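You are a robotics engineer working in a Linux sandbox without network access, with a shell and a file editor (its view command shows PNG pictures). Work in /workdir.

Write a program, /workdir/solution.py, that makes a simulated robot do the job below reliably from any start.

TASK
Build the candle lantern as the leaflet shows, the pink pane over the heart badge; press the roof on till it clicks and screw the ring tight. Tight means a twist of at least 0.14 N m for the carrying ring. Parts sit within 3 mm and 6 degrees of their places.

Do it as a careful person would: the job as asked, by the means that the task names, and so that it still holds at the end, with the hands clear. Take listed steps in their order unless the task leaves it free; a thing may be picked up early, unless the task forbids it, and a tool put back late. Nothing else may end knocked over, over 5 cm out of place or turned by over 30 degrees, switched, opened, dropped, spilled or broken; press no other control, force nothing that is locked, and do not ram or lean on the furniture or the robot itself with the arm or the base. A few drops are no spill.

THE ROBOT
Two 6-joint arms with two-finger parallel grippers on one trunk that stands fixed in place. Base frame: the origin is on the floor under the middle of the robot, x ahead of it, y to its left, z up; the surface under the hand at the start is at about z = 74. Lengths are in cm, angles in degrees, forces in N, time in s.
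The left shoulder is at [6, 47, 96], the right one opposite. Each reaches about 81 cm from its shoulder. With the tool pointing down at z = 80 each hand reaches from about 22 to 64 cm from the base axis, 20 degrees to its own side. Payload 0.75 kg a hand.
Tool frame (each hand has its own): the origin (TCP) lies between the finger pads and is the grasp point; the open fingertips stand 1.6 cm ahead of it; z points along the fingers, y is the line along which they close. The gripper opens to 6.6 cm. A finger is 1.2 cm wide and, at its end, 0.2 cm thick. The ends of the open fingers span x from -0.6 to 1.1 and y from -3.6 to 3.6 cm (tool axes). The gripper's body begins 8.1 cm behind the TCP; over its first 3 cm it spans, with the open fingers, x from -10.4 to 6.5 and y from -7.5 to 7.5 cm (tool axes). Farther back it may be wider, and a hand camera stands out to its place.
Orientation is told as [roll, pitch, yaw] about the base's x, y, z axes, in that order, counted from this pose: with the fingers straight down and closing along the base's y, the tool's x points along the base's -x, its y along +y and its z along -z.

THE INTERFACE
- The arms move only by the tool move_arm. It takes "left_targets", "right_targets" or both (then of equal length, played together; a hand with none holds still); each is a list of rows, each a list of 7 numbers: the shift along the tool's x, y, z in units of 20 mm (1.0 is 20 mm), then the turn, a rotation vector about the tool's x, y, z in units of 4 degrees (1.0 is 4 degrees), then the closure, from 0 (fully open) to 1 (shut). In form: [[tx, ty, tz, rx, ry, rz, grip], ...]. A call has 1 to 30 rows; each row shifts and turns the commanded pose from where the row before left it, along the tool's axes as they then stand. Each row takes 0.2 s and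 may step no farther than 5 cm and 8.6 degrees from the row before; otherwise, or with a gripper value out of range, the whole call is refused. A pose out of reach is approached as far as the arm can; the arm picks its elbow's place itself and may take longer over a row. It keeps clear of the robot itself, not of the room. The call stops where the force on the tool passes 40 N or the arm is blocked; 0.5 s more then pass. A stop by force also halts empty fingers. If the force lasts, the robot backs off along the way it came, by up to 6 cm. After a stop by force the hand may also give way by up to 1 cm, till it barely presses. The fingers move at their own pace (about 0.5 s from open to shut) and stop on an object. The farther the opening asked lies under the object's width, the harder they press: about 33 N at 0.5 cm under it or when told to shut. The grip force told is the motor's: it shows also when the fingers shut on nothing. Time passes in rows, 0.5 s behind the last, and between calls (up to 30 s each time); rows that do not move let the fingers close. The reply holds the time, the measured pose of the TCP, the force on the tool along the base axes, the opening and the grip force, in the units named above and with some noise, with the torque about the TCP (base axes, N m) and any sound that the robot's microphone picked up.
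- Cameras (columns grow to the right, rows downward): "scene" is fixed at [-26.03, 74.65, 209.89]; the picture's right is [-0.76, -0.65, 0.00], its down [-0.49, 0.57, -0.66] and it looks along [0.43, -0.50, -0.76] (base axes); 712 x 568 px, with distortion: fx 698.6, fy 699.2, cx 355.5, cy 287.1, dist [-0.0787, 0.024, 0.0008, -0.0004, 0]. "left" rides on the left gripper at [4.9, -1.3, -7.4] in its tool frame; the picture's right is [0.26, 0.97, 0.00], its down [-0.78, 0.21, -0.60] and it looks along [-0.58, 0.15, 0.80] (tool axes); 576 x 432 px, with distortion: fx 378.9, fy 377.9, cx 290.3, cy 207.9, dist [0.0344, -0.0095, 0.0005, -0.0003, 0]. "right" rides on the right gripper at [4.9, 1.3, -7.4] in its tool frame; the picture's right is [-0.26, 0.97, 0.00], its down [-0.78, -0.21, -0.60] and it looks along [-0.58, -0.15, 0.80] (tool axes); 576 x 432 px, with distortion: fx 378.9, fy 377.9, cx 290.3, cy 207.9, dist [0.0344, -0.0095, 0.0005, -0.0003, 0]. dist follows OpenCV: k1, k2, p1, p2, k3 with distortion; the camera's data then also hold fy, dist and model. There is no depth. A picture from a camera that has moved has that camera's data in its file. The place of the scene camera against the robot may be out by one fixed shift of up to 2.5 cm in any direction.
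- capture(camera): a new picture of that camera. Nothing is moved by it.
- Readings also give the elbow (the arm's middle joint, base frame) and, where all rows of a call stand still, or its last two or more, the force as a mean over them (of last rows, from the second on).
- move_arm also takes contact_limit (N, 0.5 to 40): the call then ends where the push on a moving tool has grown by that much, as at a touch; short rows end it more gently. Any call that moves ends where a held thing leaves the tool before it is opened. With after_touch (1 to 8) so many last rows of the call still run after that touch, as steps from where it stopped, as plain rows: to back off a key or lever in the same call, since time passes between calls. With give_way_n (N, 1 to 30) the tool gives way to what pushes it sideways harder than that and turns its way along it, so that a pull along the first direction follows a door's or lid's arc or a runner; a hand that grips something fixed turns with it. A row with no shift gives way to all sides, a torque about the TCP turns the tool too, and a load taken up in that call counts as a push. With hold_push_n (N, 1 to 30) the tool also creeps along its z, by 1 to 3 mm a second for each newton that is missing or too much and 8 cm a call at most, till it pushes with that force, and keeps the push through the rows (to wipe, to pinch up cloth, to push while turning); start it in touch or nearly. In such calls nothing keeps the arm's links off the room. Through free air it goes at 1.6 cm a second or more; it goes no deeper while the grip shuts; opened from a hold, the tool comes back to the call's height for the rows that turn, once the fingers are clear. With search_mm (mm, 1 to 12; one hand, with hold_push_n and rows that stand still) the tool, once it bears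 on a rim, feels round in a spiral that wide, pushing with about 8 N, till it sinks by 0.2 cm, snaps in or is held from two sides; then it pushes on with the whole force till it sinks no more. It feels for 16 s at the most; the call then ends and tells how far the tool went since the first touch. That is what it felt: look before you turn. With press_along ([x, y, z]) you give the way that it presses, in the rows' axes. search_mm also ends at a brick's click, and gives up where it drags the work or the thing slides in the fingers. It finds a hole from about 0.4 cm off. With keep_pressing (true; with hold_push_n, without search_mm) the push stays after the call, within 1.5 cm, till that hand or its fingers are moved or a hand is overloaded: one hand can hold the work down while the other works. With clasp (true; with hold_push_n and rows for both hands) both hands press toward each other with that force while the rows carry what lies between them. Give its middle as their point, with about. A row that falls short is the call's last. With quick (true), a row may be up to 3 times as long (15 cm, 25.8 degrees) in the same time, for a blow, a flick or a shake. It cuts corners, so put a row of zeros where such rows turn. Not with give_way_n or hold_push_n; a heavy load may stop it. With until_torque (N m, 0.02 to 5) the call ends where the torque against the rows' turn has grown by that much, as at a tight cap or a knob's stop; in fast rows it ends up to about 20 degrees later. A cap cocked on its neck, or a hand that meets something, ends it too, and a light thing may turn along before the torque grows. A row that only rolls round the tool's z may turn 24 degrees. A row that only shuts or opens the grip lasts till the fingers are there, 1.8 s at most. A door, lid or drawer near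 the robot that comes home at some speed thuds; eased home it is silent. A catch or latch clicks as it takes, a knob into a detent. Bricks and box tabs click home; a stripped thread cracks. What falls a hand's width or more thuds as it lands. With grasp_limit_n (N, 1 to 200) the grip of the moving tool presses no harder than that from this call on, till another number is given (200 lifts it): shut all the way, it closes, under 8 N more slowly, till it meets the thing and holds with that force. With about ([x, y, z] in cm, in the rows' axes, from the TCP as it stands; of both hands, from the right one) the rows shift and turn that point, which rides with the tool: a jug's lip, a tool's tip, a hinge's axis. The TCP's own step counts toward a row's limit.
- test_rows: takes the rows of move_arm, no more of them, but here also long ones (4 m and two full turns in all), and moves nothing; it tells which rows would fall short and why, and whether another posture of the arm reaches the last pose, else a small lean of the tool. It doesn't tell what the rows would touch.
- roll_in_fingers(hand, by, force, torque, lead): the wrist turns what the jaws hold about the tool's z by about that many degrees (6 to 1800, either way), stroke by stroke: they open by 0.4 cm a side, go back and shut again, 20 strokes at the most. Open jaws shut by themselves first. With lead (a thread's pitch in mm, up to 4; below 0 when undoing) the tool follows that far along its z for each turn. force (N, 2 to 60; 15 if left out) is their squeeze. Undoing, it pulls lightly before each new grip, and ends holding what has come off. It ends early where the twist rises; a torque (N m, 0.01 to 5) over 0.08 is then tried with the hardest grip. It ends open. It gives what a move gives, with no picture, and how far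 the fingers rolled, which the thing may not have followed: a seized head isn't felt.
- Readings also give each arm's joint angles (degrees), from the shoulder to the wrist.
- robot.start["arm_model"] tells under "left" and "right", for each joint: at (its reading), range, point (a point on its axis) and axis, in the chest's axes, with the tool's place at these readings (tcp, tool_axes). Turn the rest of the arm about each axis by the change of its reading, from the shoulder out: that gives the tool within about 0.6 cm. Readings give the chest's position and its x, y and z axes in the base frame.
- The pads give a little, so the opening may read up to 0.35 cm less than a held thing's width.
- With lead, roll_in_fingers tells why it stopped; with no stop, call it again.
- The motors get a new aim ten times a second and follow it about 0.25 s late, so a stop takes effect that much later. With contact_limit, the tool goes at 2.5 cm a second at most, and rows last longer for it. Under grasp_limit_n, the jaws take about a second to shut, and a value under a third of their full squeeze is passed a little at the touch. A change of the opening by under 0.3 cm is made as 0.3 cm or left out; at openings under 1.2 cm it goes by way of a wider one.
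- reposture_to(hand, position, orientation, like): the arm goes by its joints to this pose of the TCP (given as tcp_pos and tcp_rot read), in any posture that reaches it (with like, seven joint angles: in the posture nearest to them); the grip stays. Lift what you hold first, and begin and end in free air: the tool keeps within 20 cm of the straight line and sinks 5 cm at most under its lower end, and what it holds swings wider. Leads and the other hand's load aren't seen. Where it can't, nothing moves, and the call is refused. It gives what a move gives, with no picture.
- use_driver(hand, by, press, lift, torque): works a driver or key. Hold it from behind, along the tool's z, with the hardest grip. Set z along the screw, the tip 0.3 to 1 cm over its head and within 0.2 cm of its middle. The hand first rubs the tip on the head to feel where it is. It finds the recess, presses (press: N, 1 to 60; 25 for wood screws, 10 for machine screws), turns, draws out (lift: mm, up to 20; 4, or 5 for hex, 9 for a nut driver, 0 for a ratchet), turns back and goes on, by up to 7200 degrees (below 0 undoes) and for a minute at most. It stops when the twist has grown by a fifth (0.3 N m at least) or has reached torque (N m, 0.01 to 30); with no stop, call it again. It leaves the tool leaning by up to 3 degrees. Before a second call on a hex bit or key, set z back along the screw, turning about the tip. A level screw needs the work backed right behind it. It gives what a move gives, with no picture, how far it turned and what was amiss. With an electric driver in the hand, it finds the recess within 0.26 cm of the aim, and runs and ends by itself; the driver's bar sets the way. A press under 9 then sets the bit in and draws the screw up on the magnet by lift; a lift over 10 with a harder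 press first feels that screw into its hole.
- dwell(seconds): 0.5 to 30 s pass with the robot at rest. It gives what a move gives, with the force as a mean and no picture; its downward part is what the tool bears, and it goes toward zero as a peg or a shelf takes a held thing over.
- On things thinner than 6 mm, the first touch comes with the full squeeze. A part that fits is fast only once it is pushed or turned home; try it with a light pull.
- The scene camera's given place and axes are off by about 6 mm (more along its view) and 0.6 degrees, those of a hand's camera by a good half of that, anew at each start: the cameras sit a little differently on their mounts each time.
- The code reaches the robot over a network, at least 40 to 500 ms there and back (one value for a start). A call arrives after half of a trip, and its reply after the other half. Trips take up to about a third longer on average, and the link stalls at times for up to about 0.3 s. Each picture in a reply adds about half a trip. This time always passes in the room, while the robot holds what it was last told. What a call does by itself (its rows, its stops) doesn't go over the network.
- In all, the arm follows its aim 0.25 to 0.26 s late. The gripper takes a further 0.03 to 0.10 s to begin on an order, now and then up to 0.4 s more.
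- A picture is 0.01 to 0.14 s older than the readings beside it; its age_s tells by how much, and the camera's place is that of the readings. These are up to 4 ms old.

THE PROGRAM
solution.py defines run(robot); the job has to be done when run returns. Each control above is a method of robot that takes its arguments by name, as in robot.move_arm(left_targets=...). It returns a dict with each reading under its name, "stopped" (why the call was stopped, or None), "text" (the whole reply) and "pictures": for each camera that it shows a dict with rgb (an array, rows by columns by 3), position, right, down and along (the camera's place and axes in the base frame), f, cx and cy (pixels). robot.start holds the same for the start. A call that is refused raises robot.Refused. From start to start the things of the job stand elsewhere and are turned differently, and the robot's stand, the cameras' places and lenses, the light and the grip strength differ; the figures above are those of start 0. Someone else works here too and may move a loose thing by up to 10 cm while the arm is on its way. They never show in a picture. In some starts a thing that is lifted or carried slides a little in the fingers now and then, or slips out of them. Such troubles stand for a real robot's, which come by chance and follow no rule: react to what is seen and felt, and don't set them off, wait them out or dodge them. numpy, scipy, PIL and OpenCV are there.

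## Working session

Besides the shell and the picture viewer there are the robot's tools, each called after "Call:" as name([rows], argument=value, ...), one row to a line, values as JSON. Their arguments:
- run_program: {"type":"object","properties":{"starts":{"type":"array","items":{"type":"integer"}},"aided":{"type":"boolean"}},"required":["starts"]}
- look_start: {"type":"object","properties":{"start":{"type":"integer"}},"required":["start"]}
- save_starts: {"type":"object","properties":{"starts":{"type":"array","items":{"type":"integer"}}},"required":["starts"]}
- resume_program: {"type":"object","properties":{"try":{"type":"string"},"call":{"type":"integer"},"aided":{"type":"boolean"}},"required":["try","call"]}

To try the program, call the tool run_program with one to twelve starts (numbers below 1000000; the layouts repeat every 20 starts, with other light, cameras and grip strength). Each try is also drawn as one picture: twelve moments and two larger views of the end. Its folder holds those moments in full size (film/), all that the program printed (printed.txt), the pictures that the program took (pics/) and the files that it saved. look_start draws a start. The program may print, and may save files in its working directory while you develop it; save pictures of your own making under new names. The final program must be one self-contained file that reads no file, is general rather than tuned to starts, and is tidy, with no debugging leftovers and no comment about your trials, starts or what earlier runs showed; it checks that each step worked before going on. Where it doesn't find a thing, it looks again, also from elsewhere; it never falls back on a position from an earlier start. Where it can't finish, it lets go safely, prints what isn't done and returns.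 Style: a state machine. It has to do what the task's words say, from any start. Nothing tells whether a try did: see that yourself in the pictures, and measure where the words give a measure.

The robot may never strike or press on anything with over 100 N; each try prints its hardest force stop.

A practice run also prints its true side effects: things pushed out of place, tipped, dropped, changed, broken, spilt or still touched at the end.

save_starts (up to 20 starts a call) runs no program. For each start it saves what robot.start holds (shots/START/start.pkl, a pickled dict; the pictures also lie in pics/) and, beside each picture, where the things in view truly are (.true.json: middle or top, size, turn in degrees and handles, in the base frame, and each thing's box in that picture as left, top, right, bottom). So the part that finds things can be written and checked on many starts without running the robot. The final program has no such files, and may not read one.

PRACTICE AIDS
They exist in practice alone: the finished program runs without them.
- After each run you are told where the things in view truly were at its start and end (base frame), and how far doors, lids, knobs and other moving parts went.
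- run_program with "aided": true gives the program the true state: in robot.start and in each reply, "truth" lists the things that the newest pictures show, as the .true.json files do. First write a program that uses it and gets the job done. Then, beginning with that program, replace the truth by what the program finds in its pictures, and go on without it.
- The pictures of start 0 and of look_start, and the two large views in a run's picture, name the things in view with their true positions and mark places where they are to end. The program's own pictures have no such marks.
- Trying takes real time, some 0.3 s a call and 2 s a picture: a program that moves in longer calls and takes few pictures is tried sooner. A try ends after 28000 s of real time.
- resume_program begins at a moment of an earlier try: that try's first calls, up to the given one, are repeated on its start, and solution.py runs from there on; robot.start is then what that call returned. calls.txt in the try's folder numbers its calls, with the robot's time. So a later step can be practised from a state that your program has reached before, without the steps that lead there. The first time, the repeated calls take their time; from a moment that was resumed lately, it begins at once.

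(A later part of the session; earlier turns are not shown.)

```bash
cd /workdir && ls && wc -l src/*.py && cat build.py && cat dev_main.py
```

```text
build.py
cal.pkl
dev.py
dev_main.py
ds.py
dv.py
lg.sh
mont.py
o0.txt
o1.txt
off.py
old
p1.py
p2.py
p3.py
pics
probe3.py
probe4.py
ringlog.py
runs
shots
solution.py
src
start0
sub.py
t1.txt
t11.py
t12.py
v
x1.py
   110 src/a_geom.py
   352 src/b_vision.py
   148 src/c_arm.py
    65 src/d_bodies.py
   223 src/e_things.py
   273 src/f_rig.py
   268 src/g_eyes.py
   212 src/h_hands.py
   396 src/i_job.py
    42 src/probe_base.py
  2089 total
"""build.py final | dev [resume.pkl [state]] [+extra.py]"""
import sys,glob
src=''.join(open(p).read() for p in sorted(glob.glob('/workdir/src/[a-z]_*.py')))
a=sys.argv[1:]; extra=[x[1:] for x in a if x[0]=='+']; a=[x for x in a if x[0]!='+']+[None,None]
if a[0]=='final': src=''.join(l for l in src.splitlines(True) if not l.rstrip().endswith('# DBG'))
else: src+=''.join(open(x).read() for x in extra)+'\nRESUME,RESUME_STATE,KEEP=%r,%r,False\n'%(a[1] and '/workdir/'+a[1],a[2])+open('/workdir/dev_main.py').read()
compile(src,'s','exec'); open('/workdir/solution.py','w').write(src)


import pickle, os, time, traceback
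np.set_printoptions(precision=2, suppress=True, linewidth=200)
LOG = []
class Counted:
    def __init__(self, robot):
        self._r, self.calls, self.t, self.truth = robot, 0, 0.0, {}
        self.start, self.Refused = robot.start, robot.Refused
    def __getattr__(self, name):
        f = getattr(self._r, name)
        def call(**k):
            self.calls += 1
            r = f(**k)
            self.t = r.get('time_s', self.t)
            if name != 'capture': LOG.append((self.calls, name, k, {q: v for q, v in r.items() if q != 'pictures'}))
            for t in r.get('truth', []): self.truth[t['name']] = t
            if r.get('stopped') or any('sound' in q or 'heard' in q or 'reach' in q for q in r): debug('REPLY', name, r.get('stopped'), {q: v for q, v in r.items() if 'sound' in q or 'heard' in q or 'reach' in q})
            if name == 'capture' and KEEP: pickle.dump(r['pictures'], open('cap_%03d.pkl' % self.calls, 'wb'))
            return r
        return call
def fmt(v):
    if isinstance(v, np.ndarray) and v.shape == (4, 4): return '<%.2f %.2f %.2f y%.1f t%.1f>' % (*v[:3, 3], yaw_of(v), tilt_of(v))
    if isinstance(v, np.ndarray): return '[' + ' '.join('%.1f' % x if abs(x) > 1e-9 else '0' for x in v.ravel()) + ']'
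    if isinstance(v, (float, np.floating)): return '%.2f' % v
    if isinstance(v, (tuple, list)): return '(' + ' '.join(map(fmt, v)) + ')'
    return str(v)
def debug(*a):
    with open('dbg.txt', 'a') as f: f.write('%d %.0fs ' % (ROBOT.calls, ROBOT.t) + ' '.join(map(fmt, a)) + '\n')
def snap(tag, p, items):
    s = 1.5
    im = cv2.resize(p.raw[..., ::-1], None, fx=s, fy=s, interpolation=cv2.INTER_CUBIC); im = np.clip((im / 255.) ** .75 * 265, 0, 255).astype(np.uint8)
    for th, T in items:
        P, O, _ = outline(th.shape, apply(inv(T), p.eye), 5 / 380)
        for u in p.project(apply(T, P)):
            if np.abs(u).max() < 3000: cv2.circle(im, tuple(np.round(((u + .5) * s - .5) * 16).astype(int).tolist()), 9, (0, 0, 255) if p.shows(u) else (255, 100, 0), -1, cv2.LINE_AA, 4)
    k = 0
    while os.path.exists('s%03d%s_%s.jpg' % (ROBOT.calls, 'abcdefghij'[k], tag)): k += 1
    name = 's%03d%s_%s' % (ROBOT.calls, 'abcdefghij'[k], tag)
    cv2.imwrite(name + '.jpg', im[::-1, ::-1], [1, 88])
    pickle.dump(({q: v for q, v in p.__dict__.items() if q not in ('arm', 'maps')}, [(t.name, T) for t, T in items], {n: t.place for n, t in JOB.things.items()}), open(name + '.pkl', 'wb'))
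def plain(o):
    def enc(v):
        if isinstance(v, Thing): return ('T', v.name)
        if isinstance(v, Grasp): return ('G', v.__dict__)
        return v
    ok = lambda v: isinstance(v, (np.ndarray, float, int, str, Thing, Grasp, np.floating)) or v is None or (isinstance(v, list) and all(isinstance(x, (np.ndarray, str, float)) for x in v))
    return {k: enc(v) for k, v in o.__dict__.items() if ok(v)}
def parts(job): return dict(job=job, rig=job.rig, left=job.left, right=job.right, eyes=job.eyes, cal=job.eyes.calibration, hands=job.hands)
def checkpoint(job, state):
    if state.__name__ == 'pick_step': return
    debug('== STATE', state.__name__)
    S = {k: plain(o) for k, o in parts(job).items()}
    S['things'] = {n: (t.place, t.holder and t.holder.name) for n, t in job.things.items()}; S['state'] = state.__name__; S['calls'] = ROBOT.calls
    S['start'] = {k: v for k, v in ROBOT.start.items()}
    if ROBOT.calls: pickle.dump(S, open('state_%d.pkl' % ROBOT.calls, 'wb'))
def restore(job, S):
    for k, o in parts(job).items():
        for a, v in S[k].items():
            if isinstance(v, tuple) and v[0] == 'T': v = job.things[v[1]]
            elif isinstance(v, tuple) and v[0] == 'G': g = Grasp(None, 0, 0); g.__dict__.update(v[1]); v = g
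            setattr(o, a, v)
    for n, (p, f) in S['things'].items():
        job.things[n].place = p
        if isinstance(f, str): job.things[n].fit_to(job.things[f], p)
def resume(job, state):
    global JOB; JOB = job
    if not RESUME: return state
    restore(job, SAVED)
    return getattr(job, RESUME_STATE or SAVED['state'])
run_job = run
def run(robot):
    global ROBOT, SAVED
    ROBOT = Counted(robot)
    if RESUME:
        SAVED = pickle.load(open(RESUME, 'rb')); ROBOT.start = SAVED['start']; ROBOT.calls = SAVED['calls']
    try: run_job(ROBOT)
    except Exception:
        debug(traceback.format_exc()); print(traceback.format_exc()[-200:])
    pickle.dump(LOG, open('log.pkl', 'wb'))
    print('calls', ROBOT.calls, 't %.0f' % ROBOT.t)
```

```bash
cd /workdir && cat src/a_geom.py src/b_vision.py
```

```text
import functools
import itertools

import cv2
import numpy as np
from scipy.spatial import ConvexHull
from scipy.spatial.transform import Rotation

# ----------------------------------------------------------------------------------------------
# Poses (4 x 4 matrices; centimetres, and degrees at the interfaces)
# ----------------------------------------------------------------------------------------------
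X, Y, Z = np.eye(3)
TOOL_DOWN = np.diag([-1.0, 1.0, -1.0])


def unit(v):
    v = np.asarray(v, float)
    return v / np.maximum(np.linalg.norm(v, axis=-1, keepdims=True), 1e-12)


def norm(v):
    return float(np.linalg.norm(v))


def wrap(angle, period=360.0):
    return (angle + period / 2) % period - period / 2


def rot(vector):
    """Rotation matrix of a rotation vector in radians."""
    return cv2.Rodrigues(np.asarray(vector, float))[0]


def rotvec(matrix):
    return Rotation.from_matrix(matrix[:3, :3]).as_rotvec()


def pose(rotation=None, position=(0.0, 0.0, 0.0)):
    out = np.eye(4)
    if rotation is not None:
        out[:3, :3] = rotation
    out[:3, 3] = position
    return out


def shift(x=0.0, y=0.0, z=0.0):
    return pose(None, (x, y, z))


def turn(axis, degrees):
    return pose(rot(np.asarray(axis, float) * np.radians(degrees)))


def inv(t):
    return pose(t[:3, :3].T, -t[:3, :3].T @ t[:3, 3])


def apply(t, points):
    return np.asarray(points, float) @ t[:3, :3].T + t[:3, 3]


def upright(x, y, z, yaw=0.0):
    return shift(x, y, z) @ turn(Z, yaw)


def yaw_of(t):
    return float(np.degrees(np.arctan2(t[1, 0] - t[0, 1], t[0, 0] + t[1, 1])))


def angle_between(a, b):
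    return float(np.degrees(np.arccos(np.clip(unit(a) @ unit(b), -1.0, 1.0))))


def tilt_of(t):
    return angle_between(t[:3, 2], Z)


def swing(a, b):
    """The smallest rotation that takes direction a to direction b."""
    return rot(unit(np.cross(a, b)) * np.radians(angle_between(a, b)))


def frame_from(z, y, position=(0.0, 0.0, 0.0)):
    z = unit(z)
    x = unit(np.cross(y, z))
    return pose(np.column_stack([x, np.cross(z, x), z]), position)


def gap(a, b):
    """Distance and angle between two poses."""
    return norm(a[:3, 3] - b[:3, 3]), float(np.degrees(norm(rotvec(inv(a) @ b))))


def blend(a, b, share):
    return pose(a[:3, :3] @ rot(share * rotvec(inv(a) @ b)), a[:3, 3] + share * (b[:3, 3] - a[:3, 3]))


def in_radians(step):
    return np.concatenate([step[:3], np.radians(step[3:])])


def nudge(t, step):
    """Pose t moved by a small shift and turn, both in the parent's axes, about its own origin."""
    return pose(rot(step[3:6]) @ t[:3, :3], t[:3, 3] + step[:3])


def offset(a, b):
    """The nudge that takes pose a to pose b."""
    return np.concatenate([b[:3, 3] - a[:3, 3], rotvec(b[:3, :3] @ a[:3, :3].T)])

# ----------------------------------------------------------------------------------------------
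# Shapes: unions of convex pieces, each with a paint
# ----------------------------------------------------------------------------------------------
def box(xs, ys, zs):
    return np.array([(x, y, z) for x in xs for y in ys for z in zs], float)


def rounded_box(half_x, half_y, radius, levels):
    """A slab with round corners; levels are (inset, height) pairs."""
    arc = np.radians([0.0, 30.0, 60.0, 90.0])
    return np.array([(sx * (half_x - radius + (radius - inset) * np.cos(a)),
                      sy * (half_y - radius + (radius - inset) * np.sin(a)), z)
                     for inset, z in levels for sx in (1, -1) for sy in (1, -1) for a in arc])


def lathe(profile, sides=36):
    """A body of revolution about z; the profile holds (radius, height) pairs."""
    angles = np.arange(sides) * 2 * np.pi / sides
    return np.array([(r * np.cos(a), r * np.sin(a), z) for r, z in profile for a in angles])


def torus(major, minor, height, pieces=20):
    """The convex pieces of a loop that stands in the x-z plane."""
    tube = np.arange(12) * np.pi / 6
    cuts = [[((major + minor * np.cos(t)) * np.cos(a), minor * np.sin(t),
              height + (major + minor * np.cos(t)) * np.sin(a)) for t in tube]
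            for a in np.arange(pieces + 1) * 2 * np.pi / pieces]
    return [np.array(a + b) for a, b in zip(cuts, cuts[1:])]


class Piece:
    def __init__(self, corners, paint):
        self.corners, self.paint = np.asarray(corners, float), paint
        self.planes = np.unique(ConvexHull(self.corners).equations.round(4) + 0.0, axis=0)
        self.middle = self.corners.mean(0)
        self.radius = np.linalg.norm(self.corners - self.middle, axis=1).max()

    def moved(self, t, paint):
        return Piece(apply(t, self.corners), paint)

    def entry(self, eye, rays):
        """How far along each unit ray from the eye the piece begins; infinite where it is missed."""
        out = np.full(len(rays), np.inf)
        to_middle = self.middle - eye
        near = (rays @ to_middle) ** 2 > to_middle @ to_middle - self.radius ** 2
        if near.any():
            slope = rays[near] @ self.planes[:, :3].T
            slope[slope == 0] = 1e-12
            cross = -(self.planes[:, :3] @ eye + self.planes[:, 3]) / slope
            enter = np.where(slope < 0, cross, 0.0).max(1)
            leave = np.where(slope > 0, cross, np.inf).min(1)
            out[near] = np.where(enter < leave, enter, np.inf)
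        return out

    def distance(self, points):
        """A lower bound of the points' distance from the piece; negative inside it."""
        return (points @ self.planes[:, :3].T + self.planes[:, 3]).max(-1)


def outline(shape, eye, spacing):
    """Points on the visible outline of a shape, their outward directions and their paints.

    The eye is given in the shape's axes and the spacing is an angle. Pieces without a paint only hide others.
    """
    points, outward, paints = [], [], []
    for piece in shape:
        if piece.paint is None:
            continue
        view = frame_from(piece.middle - eye, (0.31, 0.83, 0.47), eye)
        seen = apply(inv(view), piece.corners)
        if seen[:, 2].min() < 0.1:
            continue
        flat = seen[:, :2] / seen[:, 2:]
        order = cv2.convexHull((1e4 * flat).astype(np.float32), returnPoints=False).ravel()
        after = np.roll(order, -1)
        reach = np.concatenate([[0.0], np.cumsum(np.linalg.norm(flat[after] - flat[order], axis=1))])
        at = np.arange(spacing / 2, reach[-1], spacing)
        edge = np.searchsorted(reach, at, side="right") - 1
        start, end = piece.corners[order[edge]], piece.corners[after[edge]]
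        share = (at - reach[edge]) / (reach[edge + 1] - reach[edge])
        normal = unit(np.cross(end - start, start - eye))
        points.append(start + share[:, None] * (end - start))
        outward.append(normal * np.sign(np.sum(normal * (start - piece.middle), axis=1))[:, None])
        paints += [piece.paint] * len(at)
    if not paints:
        return np.zeros((0, 3)), np.zeros((0, 3)), np.array([], str)
    points, outward, paints = np.concatenate(points), np.concatenate(outward), np.array(paints)
    depth = np.linalg.norm(points - eye, axis=1)
    keep = np.ones(len(points), bool)
    for aside in (0.001, 0.008):
        rays = unit(unit(points - eye) + aside * outward)
        for piece in shape:
            entry = piece.entry(eye, rays)
            keep &= ~((entry < depth + 0.1) | (np.isfinite(entry) & (paints == piece.paint)))
    return points[keep], outward[keep], paints[keep]


# ----------------------------------------------------------------------------------------------
# Pictures and colours (colours are relative to the grey of the table)
# ----------------------------------------------------------------------------------------------
def ramp(value, zero, one):
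    return np.clip((value - zero) / (one - zero), 0.0, 1.0)


def likeness(paint, rgb):
    """How much each colour looks like a paint, from 0 to 1."""
    r, g, b = rgb[..., 0], rgb[..., 1], rgb[..., 2]
    top = np.maximum(np.maximum(r, g), b) + 0.03
    spread = (top - 0.03 - np.minimum(np.minimum(r, g), b)) / top
    if paint == "black":
        return ramp(top, 0.72, 0.5) * ramp(spread * top, 0.14, 0.07)
    if paint == "brass":
        return ramp((g - b) / top, 0.27, 0.42) * ramp((r - g) / top, -0.02, 0.05) * ramp(top, 0.14, 0.24)
    if paint == "yellow":
        return ramp((g - b) / top, 0.3, 0.45) * ramp((r - g) / top, 0.32, 0.24) * ramp((r - g) / top, -0.25, -0.1)
    if paint == "pink":
        return ramp((r - g) / top, 0.2, 0.35) * ramp((b - g) / top, -0.02, 0.08) * ramp(top, 0.2, 0.3)
    if paint == "green":
        return ramp((g - np.maximum(r, b)) / top, 0.08, 0.22) * ramp(top, 0.18, 0.28)
    if paint == "blue":
        return ramp((b - r) / top, 0.25, 0.45) * ramp((b - g) / top, 0.05, 0.2) * ramp(top, 0.2, 0.3)
    if paint == "red":
        return ramp((r - g) / top, 0.35, 0.5) * ramp((b - g) / top, -0.08, 0.0) * ramp(top, 0.25, 0.4)
    if paint == "wood":
        return ramp((r - g) / top, 0.1, 0.2) * ramp((g - b) / top, 0.03, 0.09) * ramp((g - b) / top, 0.42, 0.32)
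    if paint == "cream":
        return (ramp((g - b) / top, 0.04, 0.085) * ramp((g - b) / top, 0.32, 0.24)
                * ramp(np.abs(r - g - 0.03 * top) / top, 0.12, 0.07) * ramp(top, 0.35, 0.5))
    return ramp(spread, 0.13, 0.07) * ramp(top, 0.52, 0.68)


def table_grey(rgb):
    """The commonest pale colour of a picture."""
    pixels = cv2.blur(rgb, (5, 5))[::5, ::5].reshape(-1, 3) + 1.0
    tint = np.log(pixels[:, [0, 2]] / pixels[:, [1]])
    pale = (pixels.mean(1) > 90) & (np.abs(tint).max(1) < 0.25)
    if pale.sum() < 50:
        return np.full(3, 160.0)
    chosen, centre = pale, np.median(tint[pale], axis=0)
    for _ in range(5):
        away = np.abs(tint - centre).max(1)
        chosen = pale & (away <= max(0.03, np.percentile(away[pale], 10)))
        centre = tint[chosen].mean(0)
    return np.median(pixels[chosen], axis=0)


class Picture:
    """A camera picture with its lens, the camera's pose and a mask of what the hand hides."""

    def __init__(self, data, camera, grey):
        self.raw, self.camera, self.grey = data["rgb"], camera, np.asarray(grey, np.float32)
        self.focal = np.array([data["f"], data.get("fy", data["f"])], float)
        self.centre = np.array([data["cx"], data["cy"]], float)
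        self.dist = np.array(data.get("dist", np.zeros(5)), float)
        self.blind = np.ones(self.raw.shape[:2], np.uint8)
        self.blind[3:-3, 3:-3] = 0
        self.maps = {}

    @property
    def eye(self):
        return self.camera[:3, 3]

    def project(self, points):
        """Pixels of points; those far out of view come out far outside the picture."""
        seen = apply(inv(self.camera), points)
        depth = np.maximum(seen[..., 2], 1e-3)
        x, y = seen[..., 0] / depth, seen[..., 1] / depth
        k1, k2, p1, p2, k3 = self.dist
        r2 = np.minimum(x * x + y * y, 1.5)
        gain = 1 + r2 * (k1 + r2 * (k2 + r2 * k3))
        bent = np.stack([x * gain + 2 * p1 * x * y + p2 * (r2 + 2 * x * x),
                         y * gain + 2 * p2 * x * y + p1 * (r2 + 2 * y * y)], -1)
        bent[seen[..., 2] < 1e-3] = 50.0
        return np.clip(bent, -50.0, 50.0) * self.focal + self.centre

    def rays(self, pixels):
        lens = np.array([[self.focal[0], 0, self.centre[0]], [0, self.focal[1], self.centre[1]], [0, 0, 1]])
        flat = cv2.undistortPoints(np.array(pixels, float).reshape(-1, 1, 2), lens, self.dist).reshape(-1, 2)
        return unit(np.column_stack([flat, np.ones(len(flat))])) @ self.camera[:3, :3].T

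    def at_height(self, pixels, z):
        rays = self.rays(pixels)
        return self.eye + rays * ((z - self.eye[2]) / np.minimum(rays[:, 2], -1e-3))[:, None]

    def colours(self, pixels):
        """Interpolated colours at a two-dimensional array of pixels."""
        pixels = pixels.astype(np.float32)
        return cv2.remap(self.raw.astype(np.float32), pixels[..., 0], pixels[..., 1], cv2.INTER_LINEAR,
                         borderMode=cv2.BORDER_REPLICATE) / self.grey

    def paint_map(self, paint):
        if paint not in self.maps:
            painted = likeness(paint, cv2.GaussianBlur(self.raw.astype(np.float32), (0, 0), 1.0) / self.grey)
            self.maps[paint] = cv2.GaussianBlur(painted.astype(np.float32), (0, 0), 1.5)
        return self.maps[paint]

    def look_up(self, image, pixels):
        """The nearest values of an image; pixels outside it get those of its border."""
        index = np.rint(pixels).astype(int)
        return image[np.clip(index[..., 1], 0, image.shape[0] - 1), np.clip(index[..., 0], 0, image.shape[1] - 1)]

    def shows(self, pixels):
        return self.look_up(self.blind, pixels) == 0

    def cover(self, shape, place):
        """The mask of a shape at a place."""
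        mask = np.zeros(self.blind.shape, np.uint8)
        for piece in shape:
            corners = apply(place, piece.corners)
            if len(corners) <= 24:
                shares = np.linspace(0.0, 0.5, 7)[:, None, None, None]
                corners = (corners[:, None] * shares + corners[None] * (1 - shares)).reshape(-1, 3)
            seen = apply(inv(self.camera), corners)
            corners = corners[np.hypot(seen[:, 0], seen[:, 1]) < 2.5 * seen[:, 2]]
            if len(corners) > 2:
                cv2.fillConvexPoly(mask, cv2.convexHull(np.rint(self.project(corners)).astype(np.int32)), 1)
        return mask

    def hide(self, shape, place, margin):
        disc = cv2.getStructuringElement(cv2.MORPH_ELLIPSE, (2 * margin + 1, 2 * margin + 1))
        self.blind |= cv2.dilate(self.cover(shape, place), disc)


# ----------------------------------------------------------------------------------------------
# Fitting a shape's outline to the edges in pictures
# ----------------------------------------------------------------------------------------------
def hidden(points, eye, scenery):
    """Which points lie behind something of the scenery, a list of (shape, place) pairs."""
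    out = np.zeros(len(points), bool)
    for shape, place in scenery:
        local, at = apply(inv(place), points), apply(inv(place), eye)
        rays, depth = unit(local - at), np.linalg.norm(local - at, axis=1)
        for piece in shape:
            out |= piece.entry(at, rays) < depth - 0.05
    return out


def match_edges(picture, shape, place, reach, scenery=()):
    """For each outline point in view: the point, the edge's normal, the edge's pixel, and if one was found."""
    eye = apply(inv(place), picture.eye)
    points, outward, paints = outline(shape, eye, (4.0 if reach > 5 else 2.5) / picture.focal[0])
    pixels = picture.project(apply(place, points))
    normals = unit(picture.project(apply(place, points + 0.01 * outward)) - pixels)
    keep = picture.shows(pixels) & picture.shows(pixels + 3 * normals)
    keep[keep] = ~hidden(apply(place, points[keep]), picture.eye, scenery)
    points, paints, pixels, normals = points[keep], paints[keep], pixels[keep], normals[keep]
    if not len(points):
        return points, normals, pixels, np.zeros(0, bool)
    steps = np.arange(-reach - 5.0, reach + 5.25, 0.5)
    lines = pixels[:, None] + normals[:, None] * steps[:, None]
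    along = normals[:, None, ::-1] * (1.0, -1.0)
    colours = sum(picture.colours(lines + side * along) for side in (-1.0, 0.0, 1.0)) / 3
    inside = np.zeros(colours.shape[:2])
    for paint in set(paints):
        inside[paints == paint] = likeness(paint, colours[paints == paint])
    total = np.cumsum(inside, axis=1)
    index = np.arange(10, len(steps) - 10)
    score = (total[:, index - 1] - total[:, index - 6] - total[:, index + 5] + total[:, index]) / 5
    score *= picture.shows(lines[:, index])
    best = np.argmax(score * np.exp(-0.5 * (steps[index] / (1.5 * reach)) ** 2), axis=1)
    rows = np.arange(len(points))
    found = score[rows, best] > 0.3
    best = index[best]
    contrast = unit(colours[rows, best + 5] - colours[rows, best - 5])
    level = np.einsum("nkc,nc->nk", colours, contrast)
    near = best[:, None] + np.arange(-5, 6)
    slope = sum(level[rows[:, None], near + k] - level[rows[:, None], near - k] for k in (1, 2))
    peak = 1 + np.argmax(slope[:, 1:-1], axis=1)
    before, top, after = (slope[rows, peak + k] for k in (-1, 0, 1))
    fine = np.clip(0.5 * (after - before) / np.maximum(2 * top - before - after, 1e-6), -1.0, 1.0)
    return points, normals, pixels + normals * (steps[near[rows, peak]] + 0.5 * fine)[:, None], found


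class Fit:
    """A pose, how well the outline there is backed by edges, and the information that they give about it."""

    def __init__(self, place, support, matched, information):
        self.place, self.support, self.matched, self.information = place, support, matched, information


def fit_shape(pictures, shape, guess, slack, reaches=(10, 6, 4, 3, 2), prior=None, scenery=()):
    """Moves a shape from a guessed pose onto its edges.

    The slack gives how far the pose may stray from the prior (by default the guess) in the shape's own axes:
    three shifts and three turns.
    """
    place, prior = guess, guess if prior is None else prior
    axes = np.kron(np.eye(2), prior[:3, :3])
    spring = axes @ np.diag(1.0 / in_radians(slack) ** 2) @ axes.T
    information, misses, expected = np.zeros((6, 6)), np.zeros(0), 0
    for reach in reaches:
        matches = [(picture, *match_edges(picture, shape, place, reach, scenery)) for picture in pictures]
        expected = sum(len(found) for *_, found in matches)
        for scale in (reach / 2, reach / 4, reach / 5):
            slopes, misses = [], []
            for picture, points, normals, edges, found in matches:
                world, normal = apply(place, points[found]), normals[found]
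                pixels = picture.project(world)
                pull = np.stack([np.sum((picture.project(world + 1e-3 * axis) - pixels) * normal, axis=1)
                                 for axis in np.eye(3)], 1) * 1e3
                slopes.append(np.column_stack([pull, np.cross(world - place[:3, 3], pull)]))
                misses.append(np.sum((edges[found] - pixels) * normal, axis=1))
            slopes, misses = np.concatenate(slopes), np.concatenate(misses)
            weighted = slopes.T / (1 + (misses / scale) ** 2) / (1.0 + scale) ** 2
            information = weighted @ slopes
            place = nudge(place, np.linalg.solve(information + spring,
                                                 weighted @ misses + spring @ offset(place, prior)))
    matched = int(np.sum(np.abs(misses) < reaches[-1] / 2))
    return Fit(place, matched / max(expected, 1), matched, information)


def evidence(pictures, paint, points):
    """How much of a paint the pictures that show them have at some points, on average."""
    total, count = 0.0, 0.3
    for picture in pictures:
        pixels = picture.project(points)
        shown = picture.shows(pixels)
        total, count = total + picture.look_up(picture.paint_map(paint), pixels) * shown, count + shown
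    return total / count


def seeds(pictures, paint, height, size, area, count):
    """The places at a height, within an area (x0, x1, y0, y1), round which most of a paint is seen."""
    grid = np.stack(np.meshgrid(np.arange(area[0], area[1], 0.4), np.arange(area[2], area[3], 0.4), [height]), -1)
    painted = evidence(pictures, paint, grid[:, :, 0]).astype(np.float32)
    amount = cv2.GaussianBlur(painted, (0, 0), size / 3 / 0.4, borderType=cv2.BORDER_CONSTANT)
    peaks = np.argwhere((amount == cv2.dilate(amount, np.ones((7, 7)))) & (amount > 0.05))
    return [grid[row, column, 0] for row, column in sorted(peaks, key=lambda p: -amount[p[0], p[1]])[:count]]


def hunt(picture, shape, guesses, radius):
    """Slides each guessed pose over the table by up to a radius; returns (score, pose) pairs, best first."""
    results = []
    for guess in guesses:
        points, outward, paints = outline(shape, apply(inv(guess), picture.eye), 6.0 / picture.focal[0])
        if len(points) < 8:
            continue
        pixels = picture.project(apply(guess, points))
        normals = 2.5 * unit(picture.project(apply(guess, points + 0.01 * outward)) - pixels)
        span = radius * picture.focal[0] / norm(guess[:3, 3] - picture.eye)
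        steps = np.linspace(-span, span, 2 * int(min(span / 2.5, 12)) + 1)
        slides = np.stack(np.meshgrid(steps, steps), -1).reshape(-1, 1, 2)
        score = np.zeros(len(slides))
        for paint in set(paints):
            at, normal, painted = pixels[paints == paint] + slides, normals[paints == paint], picture.paint_map(paint)
            step = picture.look_up(painted, at - normal) - picture.look_up(painted, at + normal)
            score += np.sum(np.maximum(step, 0.0) * picture.shows(at), axis=1)
        middle = apply(guess, points.mean(0))
        moved = picture.at_height(picture.project(middle) + slides[np.argmax(score), 0], middle[2])[0]
        results.append((score.max() / len(points), pose(None, moved - middle) @ guess))
    return sorted(results, key=lambda result: -result[0])
```

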